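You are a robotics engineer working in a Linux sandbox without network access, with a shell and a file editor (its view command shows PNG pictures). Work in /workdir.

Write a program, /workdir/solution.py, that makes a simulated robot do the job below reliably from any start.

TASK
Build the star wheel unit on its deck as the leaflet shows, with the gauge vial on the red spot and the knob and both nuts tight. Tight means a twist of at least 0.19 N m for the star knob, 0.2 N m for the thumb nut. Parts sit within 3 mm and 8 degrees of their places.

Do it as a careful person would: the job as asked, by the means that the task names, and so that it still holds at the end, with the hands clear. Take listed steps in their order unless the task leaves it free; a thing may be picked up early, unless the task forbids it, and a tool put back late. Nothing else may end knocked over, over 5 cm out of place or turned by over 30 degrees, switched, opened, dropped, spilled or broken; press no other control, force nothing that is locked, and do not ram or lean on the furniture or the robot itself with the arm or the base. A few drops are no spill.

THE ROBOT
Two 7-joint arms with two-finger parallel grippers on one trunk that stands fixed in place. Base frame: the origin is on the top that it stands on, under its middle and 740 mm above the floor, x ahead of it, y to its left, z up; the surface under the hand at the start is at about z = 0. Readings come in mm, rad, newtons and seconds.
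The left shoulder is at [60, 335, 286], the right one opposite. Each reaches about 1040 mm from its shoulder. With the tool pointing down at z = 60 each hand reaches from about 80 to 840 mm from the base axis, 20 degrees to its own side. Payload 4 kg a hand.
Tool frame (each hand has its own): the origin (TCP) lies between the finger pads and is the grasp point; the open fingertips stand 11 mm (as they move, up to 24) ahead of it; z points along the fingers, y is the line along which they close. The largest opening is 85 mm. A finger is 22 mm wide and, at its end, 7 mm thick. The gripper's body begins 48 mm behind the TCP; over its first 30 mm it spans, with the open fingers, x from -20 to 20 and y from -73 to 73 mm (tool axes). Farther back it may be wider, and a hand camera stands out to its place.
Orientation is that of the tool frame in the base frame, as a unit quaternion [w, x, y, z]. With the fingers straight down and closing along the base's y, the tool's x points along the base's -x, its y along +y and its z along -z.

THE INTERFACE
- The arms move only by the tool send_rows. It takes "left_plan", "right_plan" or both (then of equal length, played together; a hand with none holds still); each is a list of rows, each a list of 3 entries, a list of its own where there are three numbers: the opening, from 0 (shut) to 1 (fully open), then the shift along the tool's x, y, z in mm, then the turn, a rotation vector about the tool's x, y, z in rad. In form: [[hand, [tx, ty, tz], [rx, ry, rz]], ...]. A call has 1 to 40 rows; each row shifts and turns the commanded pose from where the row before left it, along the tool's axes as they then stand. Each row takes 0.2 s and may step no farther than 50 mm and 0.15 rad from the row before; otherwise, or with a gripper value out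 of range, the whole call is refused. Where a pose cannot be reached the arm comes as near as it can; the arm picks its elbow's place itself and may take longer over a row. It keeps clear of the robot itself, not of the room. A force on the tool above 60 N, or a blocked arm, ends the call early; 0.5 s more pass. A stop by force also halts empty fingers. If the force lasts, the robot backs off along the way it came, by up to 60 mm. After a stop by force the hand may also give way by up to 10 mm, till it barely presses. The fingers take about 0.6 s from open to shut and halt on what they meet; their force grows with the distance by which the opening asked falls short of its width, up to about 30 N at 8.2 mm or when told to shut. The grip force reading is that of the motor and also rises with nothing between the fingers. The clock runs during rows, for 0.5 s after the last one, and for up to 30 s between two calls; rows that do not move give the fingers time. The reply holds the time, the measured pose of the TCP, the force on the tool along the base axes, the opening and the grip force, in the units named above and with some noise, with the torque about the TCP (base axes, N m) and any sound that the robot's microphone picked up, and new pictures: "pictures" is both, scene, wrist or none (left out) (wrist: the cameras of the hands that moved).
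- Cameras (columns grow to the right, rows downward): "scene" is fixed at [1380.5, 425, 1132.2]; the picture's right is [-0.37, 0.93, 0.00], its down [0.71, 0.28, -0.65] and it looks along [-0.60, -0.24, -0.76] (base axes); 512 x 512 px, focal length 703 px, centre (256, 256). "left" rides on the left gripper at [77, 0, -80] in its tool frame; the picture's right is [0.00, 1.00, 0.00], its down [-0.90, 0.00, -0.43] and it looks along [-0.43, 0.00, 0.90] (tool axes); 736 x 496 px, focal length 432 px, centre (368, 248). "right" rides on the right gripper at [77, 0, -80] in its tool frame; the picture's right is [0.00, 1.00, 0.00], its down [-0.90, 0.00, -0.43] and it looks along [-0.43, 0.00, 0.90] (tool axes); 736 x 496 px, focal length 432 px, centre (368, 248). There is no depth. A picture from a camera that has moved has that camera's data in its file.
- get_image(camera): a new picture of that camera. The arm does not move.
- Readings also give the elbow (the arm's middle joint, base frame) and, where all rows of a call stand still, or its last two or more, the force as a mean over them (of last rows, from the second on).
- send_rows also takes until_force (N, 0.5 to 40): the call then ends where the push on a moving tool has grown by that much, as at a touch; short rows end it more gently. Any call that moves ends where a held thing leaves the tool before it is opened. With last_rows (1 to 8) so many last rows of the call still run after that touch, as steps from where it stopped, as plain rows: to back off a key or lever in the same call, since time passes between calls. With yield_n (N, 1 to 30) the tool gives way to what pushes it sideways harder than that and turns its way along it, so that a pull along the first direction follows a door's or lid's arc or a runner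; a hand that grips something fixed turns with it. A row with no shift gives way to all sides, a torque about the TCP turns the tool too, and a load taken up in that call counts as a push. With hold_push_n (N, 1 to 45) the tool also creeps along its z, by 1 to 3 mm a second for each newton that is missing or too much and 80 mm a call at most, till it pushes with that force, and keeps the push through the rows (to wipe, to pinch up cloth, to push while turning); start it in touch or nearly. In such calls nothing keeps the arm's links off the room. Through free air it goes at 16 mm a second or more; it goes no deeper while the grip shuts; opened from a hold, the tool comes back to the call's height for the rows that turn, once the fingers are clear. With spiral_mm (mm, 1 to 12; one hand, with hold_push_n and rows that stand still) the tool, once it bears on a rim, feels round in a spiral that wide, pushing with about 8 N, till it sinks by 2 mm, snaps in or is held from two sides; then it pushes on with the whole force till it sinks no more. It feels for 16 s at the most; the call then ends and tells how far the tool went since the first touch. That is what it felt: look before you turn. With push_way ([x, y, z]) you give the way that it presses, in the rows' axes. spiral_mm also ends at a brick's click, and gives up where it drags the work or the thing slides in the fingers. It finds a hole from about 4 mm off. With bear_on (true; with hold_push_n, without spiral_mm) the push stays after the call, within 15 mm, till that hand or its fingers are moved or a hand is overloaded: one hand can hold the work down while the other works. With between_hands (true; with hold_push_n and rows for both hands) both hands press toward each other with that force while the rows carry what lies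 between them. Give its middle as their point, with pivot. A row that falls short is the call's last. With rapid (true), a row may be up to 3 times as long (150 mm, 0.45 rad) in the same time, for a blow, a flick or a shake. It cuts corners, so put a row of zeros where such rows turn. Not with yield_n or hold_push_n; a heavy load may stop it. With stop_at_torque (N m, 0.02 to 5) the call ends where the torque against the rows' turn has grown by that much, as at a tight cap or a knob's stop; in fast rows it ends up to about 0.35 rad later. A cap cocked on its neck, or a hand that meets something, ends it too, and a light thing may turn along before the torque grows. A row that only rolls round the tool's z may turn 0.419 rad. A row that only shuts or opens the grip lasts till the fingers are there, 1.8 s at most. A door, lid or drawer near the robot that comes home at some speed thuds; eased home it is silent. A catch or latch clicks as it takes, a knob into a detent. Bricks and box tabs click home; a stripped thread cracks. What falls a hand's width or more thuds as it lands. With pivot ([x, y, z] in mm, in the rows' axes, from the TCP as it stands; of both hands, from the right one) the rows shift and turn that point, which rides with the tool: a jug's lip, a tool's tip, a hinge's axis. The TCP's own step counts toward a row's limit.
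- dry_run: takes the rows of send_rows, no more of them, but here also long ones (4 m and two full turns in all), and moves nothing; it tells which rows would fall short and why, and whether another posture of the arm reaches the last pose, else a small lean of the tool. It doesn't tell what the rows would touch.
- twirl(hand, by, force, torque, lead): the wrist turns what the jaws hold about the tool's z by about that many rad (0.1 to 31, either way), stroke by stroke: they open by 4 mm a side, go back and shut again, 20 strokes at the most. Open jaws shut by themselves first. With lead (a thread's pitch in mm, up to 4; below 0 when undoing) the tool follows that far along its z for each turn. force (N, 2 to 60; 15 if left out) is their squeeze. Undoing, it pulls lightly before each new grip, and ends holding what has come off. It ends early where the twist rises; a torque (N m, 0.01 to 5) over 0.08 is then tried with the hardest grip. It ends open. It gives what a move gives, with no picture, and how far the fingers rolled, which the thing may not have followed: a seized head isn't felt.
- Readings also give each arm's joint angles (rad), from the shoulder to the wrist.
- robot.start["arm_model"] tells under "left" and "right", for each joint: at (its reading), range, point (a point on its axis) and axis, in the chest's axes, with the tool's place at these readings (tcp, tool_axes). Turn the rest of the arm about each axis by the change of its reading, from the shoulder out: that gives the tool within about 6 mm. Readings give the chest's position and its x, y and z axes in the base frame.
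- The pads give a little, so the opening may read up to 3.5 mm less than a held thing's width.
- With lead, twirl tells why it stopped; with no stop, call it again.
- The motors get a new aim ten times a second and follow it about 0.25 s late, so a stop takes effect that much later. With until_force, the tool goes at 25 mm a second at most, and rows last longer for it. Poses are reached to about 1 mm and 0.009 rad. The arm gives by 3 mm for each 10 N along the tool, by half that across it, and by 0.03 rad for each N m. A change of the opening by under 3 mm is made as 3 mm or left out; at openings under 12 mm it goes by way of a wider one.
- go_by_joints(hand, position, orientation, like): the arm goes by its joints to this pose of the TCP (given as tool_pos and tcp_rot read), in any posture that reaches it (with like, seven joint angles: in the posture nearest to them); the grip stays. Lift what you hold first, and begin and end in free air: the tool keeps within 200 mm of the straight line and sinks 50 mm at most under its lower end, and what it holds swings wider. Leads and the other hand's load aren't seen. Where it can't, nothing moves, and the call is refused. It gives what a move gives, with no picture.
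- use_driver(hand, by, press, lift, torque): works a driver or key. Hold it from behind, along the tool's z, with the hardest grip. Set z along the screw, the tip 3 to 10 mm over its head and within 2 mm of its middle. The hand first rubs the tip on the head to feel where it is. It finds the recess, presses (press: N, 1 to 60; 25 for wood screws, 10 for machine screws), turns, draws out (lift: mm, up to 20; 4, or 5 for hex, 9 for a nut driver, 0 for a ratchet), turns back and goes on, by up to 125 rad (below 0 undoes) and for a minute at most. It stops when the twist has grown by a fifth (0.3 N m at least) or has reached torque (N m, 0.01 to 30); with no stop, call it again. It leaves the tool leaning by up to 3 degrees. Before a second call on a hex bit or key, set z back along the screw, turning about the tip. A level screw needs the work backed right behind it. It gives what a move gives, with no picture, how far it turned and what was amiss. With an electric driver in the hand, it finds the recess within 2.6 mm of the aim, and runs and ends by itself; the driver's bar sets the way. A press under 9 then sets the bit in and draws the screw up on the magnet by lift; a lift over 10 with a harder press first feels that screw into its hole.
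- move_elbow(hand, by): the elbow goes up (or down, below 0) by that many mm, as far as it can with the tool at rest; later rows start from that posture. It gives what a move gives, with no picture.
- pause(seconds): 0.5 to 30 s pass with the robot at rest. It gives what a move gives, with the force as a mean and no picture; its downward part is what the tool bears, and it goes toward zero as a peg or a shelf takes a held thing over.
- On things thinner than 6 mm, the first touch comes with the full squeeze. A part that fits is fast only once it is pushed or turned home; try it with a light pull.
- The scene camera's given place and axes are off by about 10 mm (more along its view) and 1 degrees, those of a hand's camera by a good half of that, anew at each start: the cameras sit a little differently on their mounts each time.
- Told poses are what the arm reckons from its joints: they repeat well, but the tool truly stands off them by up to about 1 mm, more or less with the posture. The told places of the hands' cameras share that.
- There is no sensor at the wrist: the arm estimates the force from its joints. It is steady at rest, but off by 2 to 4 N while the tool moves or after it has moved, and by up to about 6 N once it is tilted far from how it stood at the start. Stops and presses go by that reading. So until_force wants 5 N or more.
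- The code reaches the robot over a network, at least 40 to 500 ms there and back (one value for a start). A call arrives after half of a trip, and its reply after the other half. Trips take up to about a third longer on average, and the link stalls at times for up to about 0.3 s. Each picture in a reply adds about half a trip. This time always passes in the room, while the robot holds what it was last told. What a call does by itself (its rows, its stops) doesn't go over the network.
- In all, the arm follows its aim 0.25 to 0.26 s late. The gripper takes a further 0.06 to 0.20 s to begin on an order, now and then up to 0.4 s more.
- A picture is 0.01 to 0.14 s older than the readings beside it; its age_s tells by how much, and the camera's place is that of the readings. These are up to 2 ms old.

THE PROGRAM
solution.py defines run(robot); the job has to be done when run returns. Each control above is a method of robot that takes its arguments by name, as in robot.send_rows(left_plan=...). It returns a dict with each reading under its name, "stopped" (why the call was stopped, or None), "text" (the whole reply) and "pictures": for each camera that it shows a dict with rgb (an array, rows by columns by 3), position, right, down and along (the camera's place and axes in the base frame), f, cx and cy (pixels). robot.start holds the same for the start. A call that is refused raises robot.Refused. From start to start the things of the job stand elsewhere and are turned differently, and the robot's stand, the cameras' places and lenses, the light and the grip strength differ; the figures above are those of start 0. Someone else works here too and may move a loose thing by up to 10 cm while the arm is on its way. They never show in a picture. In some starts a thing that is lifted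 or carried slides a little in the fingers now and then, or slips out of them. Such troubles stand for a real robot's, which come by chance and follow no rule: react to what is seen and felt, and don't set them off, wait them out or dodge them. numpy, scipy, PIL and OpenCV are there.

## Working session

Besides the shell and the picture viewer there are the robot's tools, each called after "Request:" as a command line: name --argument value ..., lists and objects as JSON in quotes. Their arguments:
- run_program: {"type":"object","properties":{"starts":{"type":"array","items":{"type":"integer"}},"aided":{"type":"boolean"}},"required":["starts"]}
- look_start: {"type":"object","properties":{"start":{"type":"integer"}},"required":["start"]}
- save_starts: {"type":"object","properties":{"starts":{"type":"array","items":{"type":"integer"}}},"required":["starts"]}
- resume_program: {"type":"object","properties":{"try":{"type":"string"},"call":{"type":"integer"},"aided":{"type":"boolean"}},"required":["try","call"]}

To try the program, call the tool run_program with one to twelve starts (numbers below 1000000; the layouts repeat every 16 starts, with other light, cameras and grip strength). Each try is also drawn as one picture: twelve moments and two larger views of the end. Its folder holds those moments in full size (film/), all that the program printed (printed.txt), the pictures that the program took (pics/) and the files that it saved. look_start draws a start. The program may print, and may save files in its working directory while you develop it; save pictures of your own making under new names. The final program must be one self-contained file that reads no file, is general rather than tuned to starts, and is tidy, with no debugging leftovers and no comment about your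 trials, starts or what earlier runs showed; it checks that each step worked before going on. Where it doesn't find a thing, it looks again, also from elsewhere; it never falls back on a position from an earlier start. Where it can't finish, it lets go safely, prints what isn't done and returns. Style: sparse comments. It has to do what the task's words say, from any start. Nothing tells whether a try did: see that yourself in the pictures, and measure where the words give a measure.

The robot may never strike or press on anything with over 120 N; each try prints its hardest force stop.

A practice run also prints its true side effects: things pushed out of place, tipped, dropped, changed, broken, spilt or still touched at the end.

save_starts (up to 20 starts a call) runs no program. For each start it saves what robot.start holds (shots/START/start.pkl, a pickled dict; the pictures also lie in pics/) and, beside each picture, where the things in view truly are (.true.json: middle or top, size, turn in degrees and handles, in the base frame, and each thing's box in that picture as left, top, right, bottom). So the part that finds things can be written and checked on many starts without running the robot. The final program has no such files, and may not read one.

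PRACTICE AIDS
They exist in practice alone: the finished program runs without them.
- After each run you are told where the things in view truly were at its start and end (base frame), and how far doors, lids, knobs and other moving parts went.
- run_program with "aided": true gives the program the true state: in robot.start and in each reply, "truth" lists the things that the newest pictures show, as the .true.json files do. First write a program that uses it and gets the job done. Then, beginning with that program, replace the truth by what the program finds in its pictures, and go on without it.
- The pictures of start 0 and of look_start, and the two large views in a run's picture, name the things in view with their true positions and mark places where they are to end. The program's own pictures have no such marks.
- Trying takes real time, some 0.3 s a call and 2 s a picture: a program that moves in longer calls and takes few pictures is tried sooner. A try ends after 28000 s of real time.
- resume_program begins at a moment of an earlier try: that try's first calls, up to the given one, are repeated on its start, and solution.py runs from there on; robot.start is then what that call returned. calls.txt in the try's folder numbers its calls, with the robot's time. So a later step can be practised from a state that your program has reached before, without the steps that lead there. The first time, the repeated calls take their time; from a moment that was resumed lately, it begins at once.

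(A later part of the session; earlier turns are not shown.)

View /tmp/ends.png

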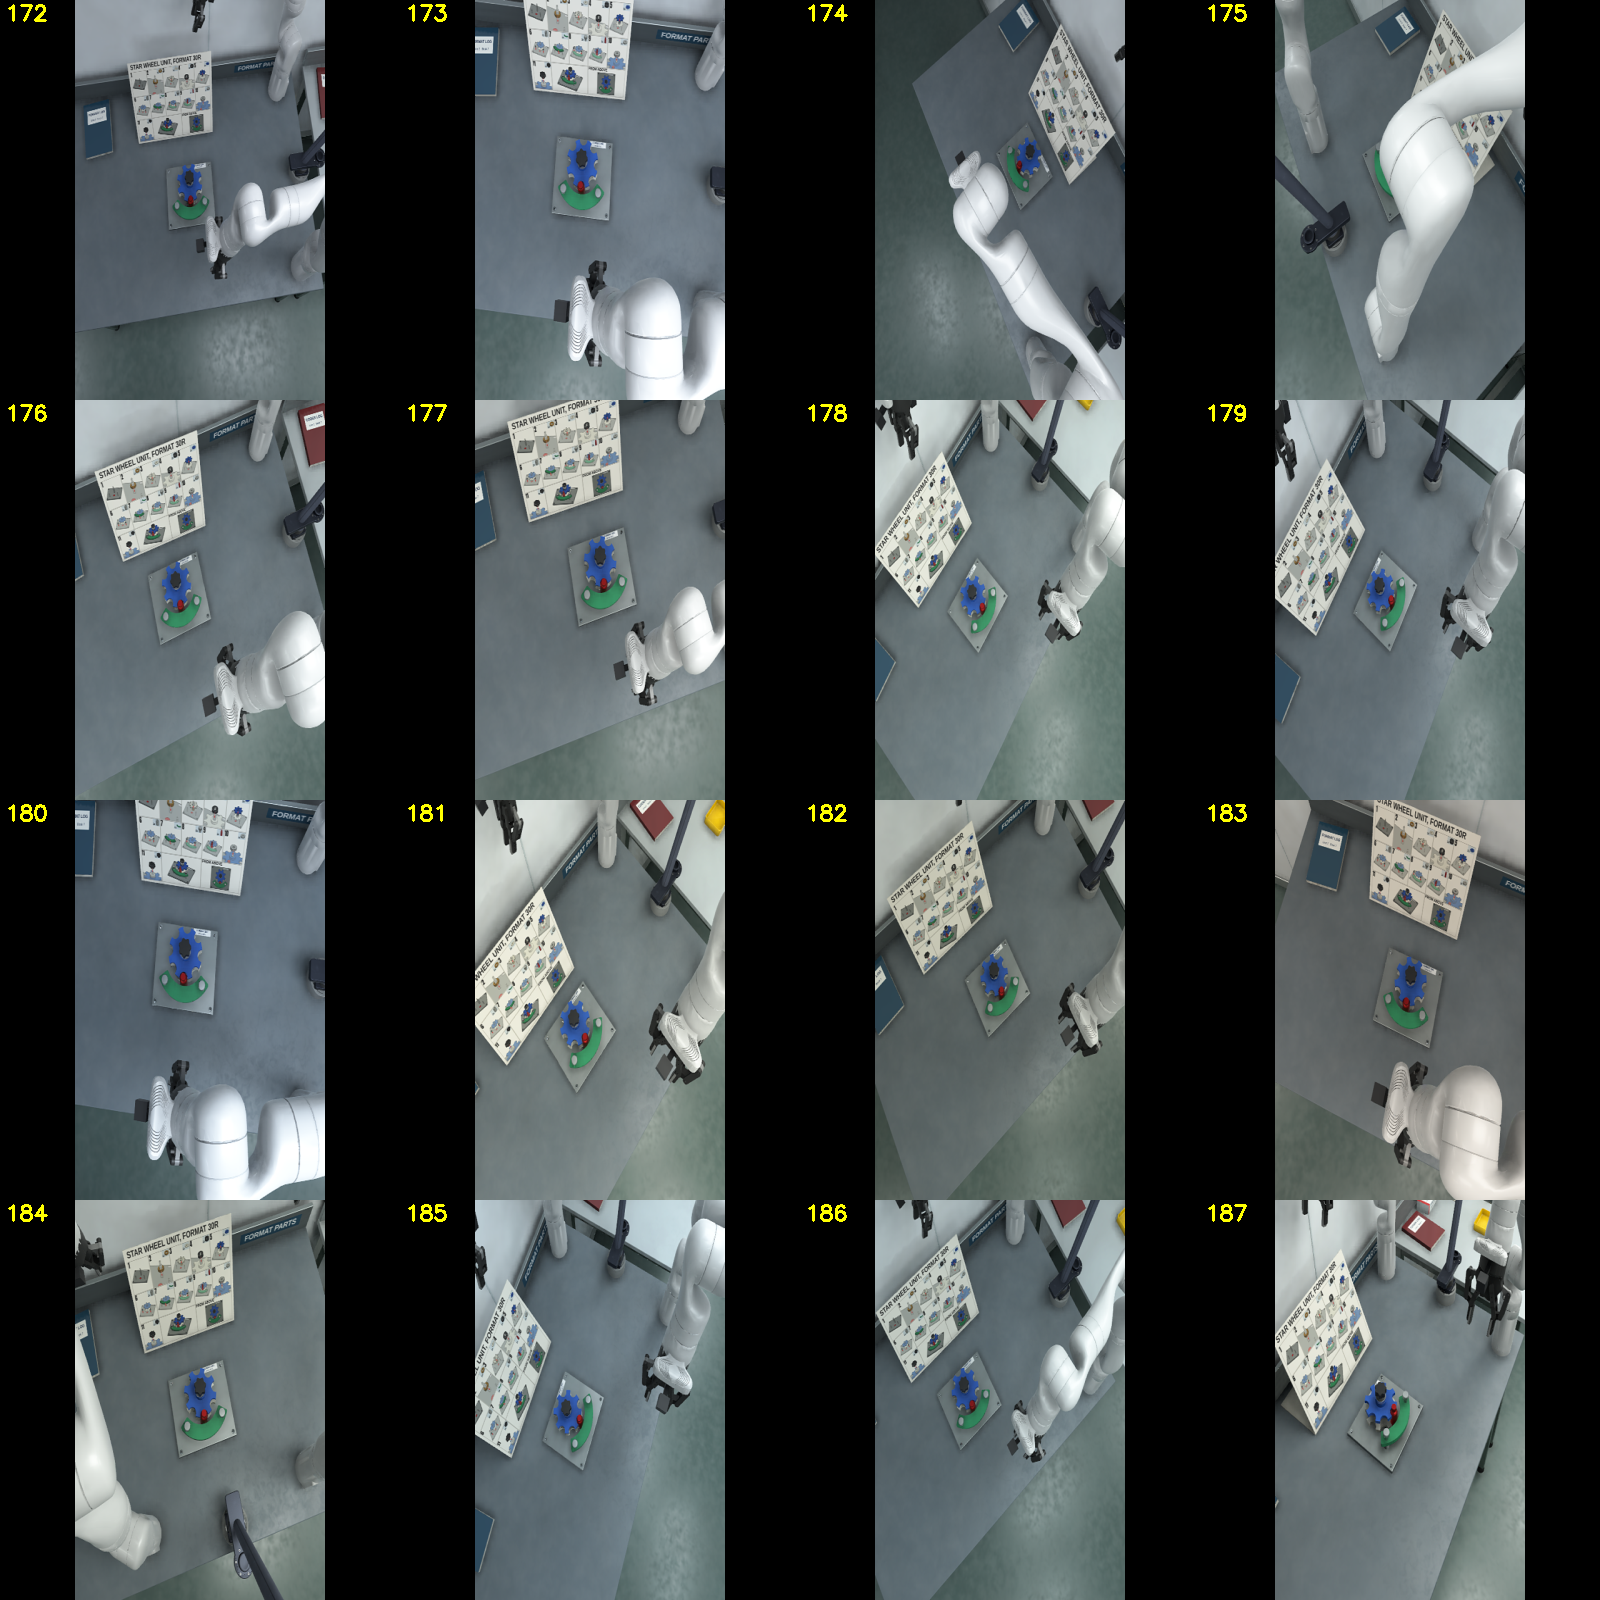

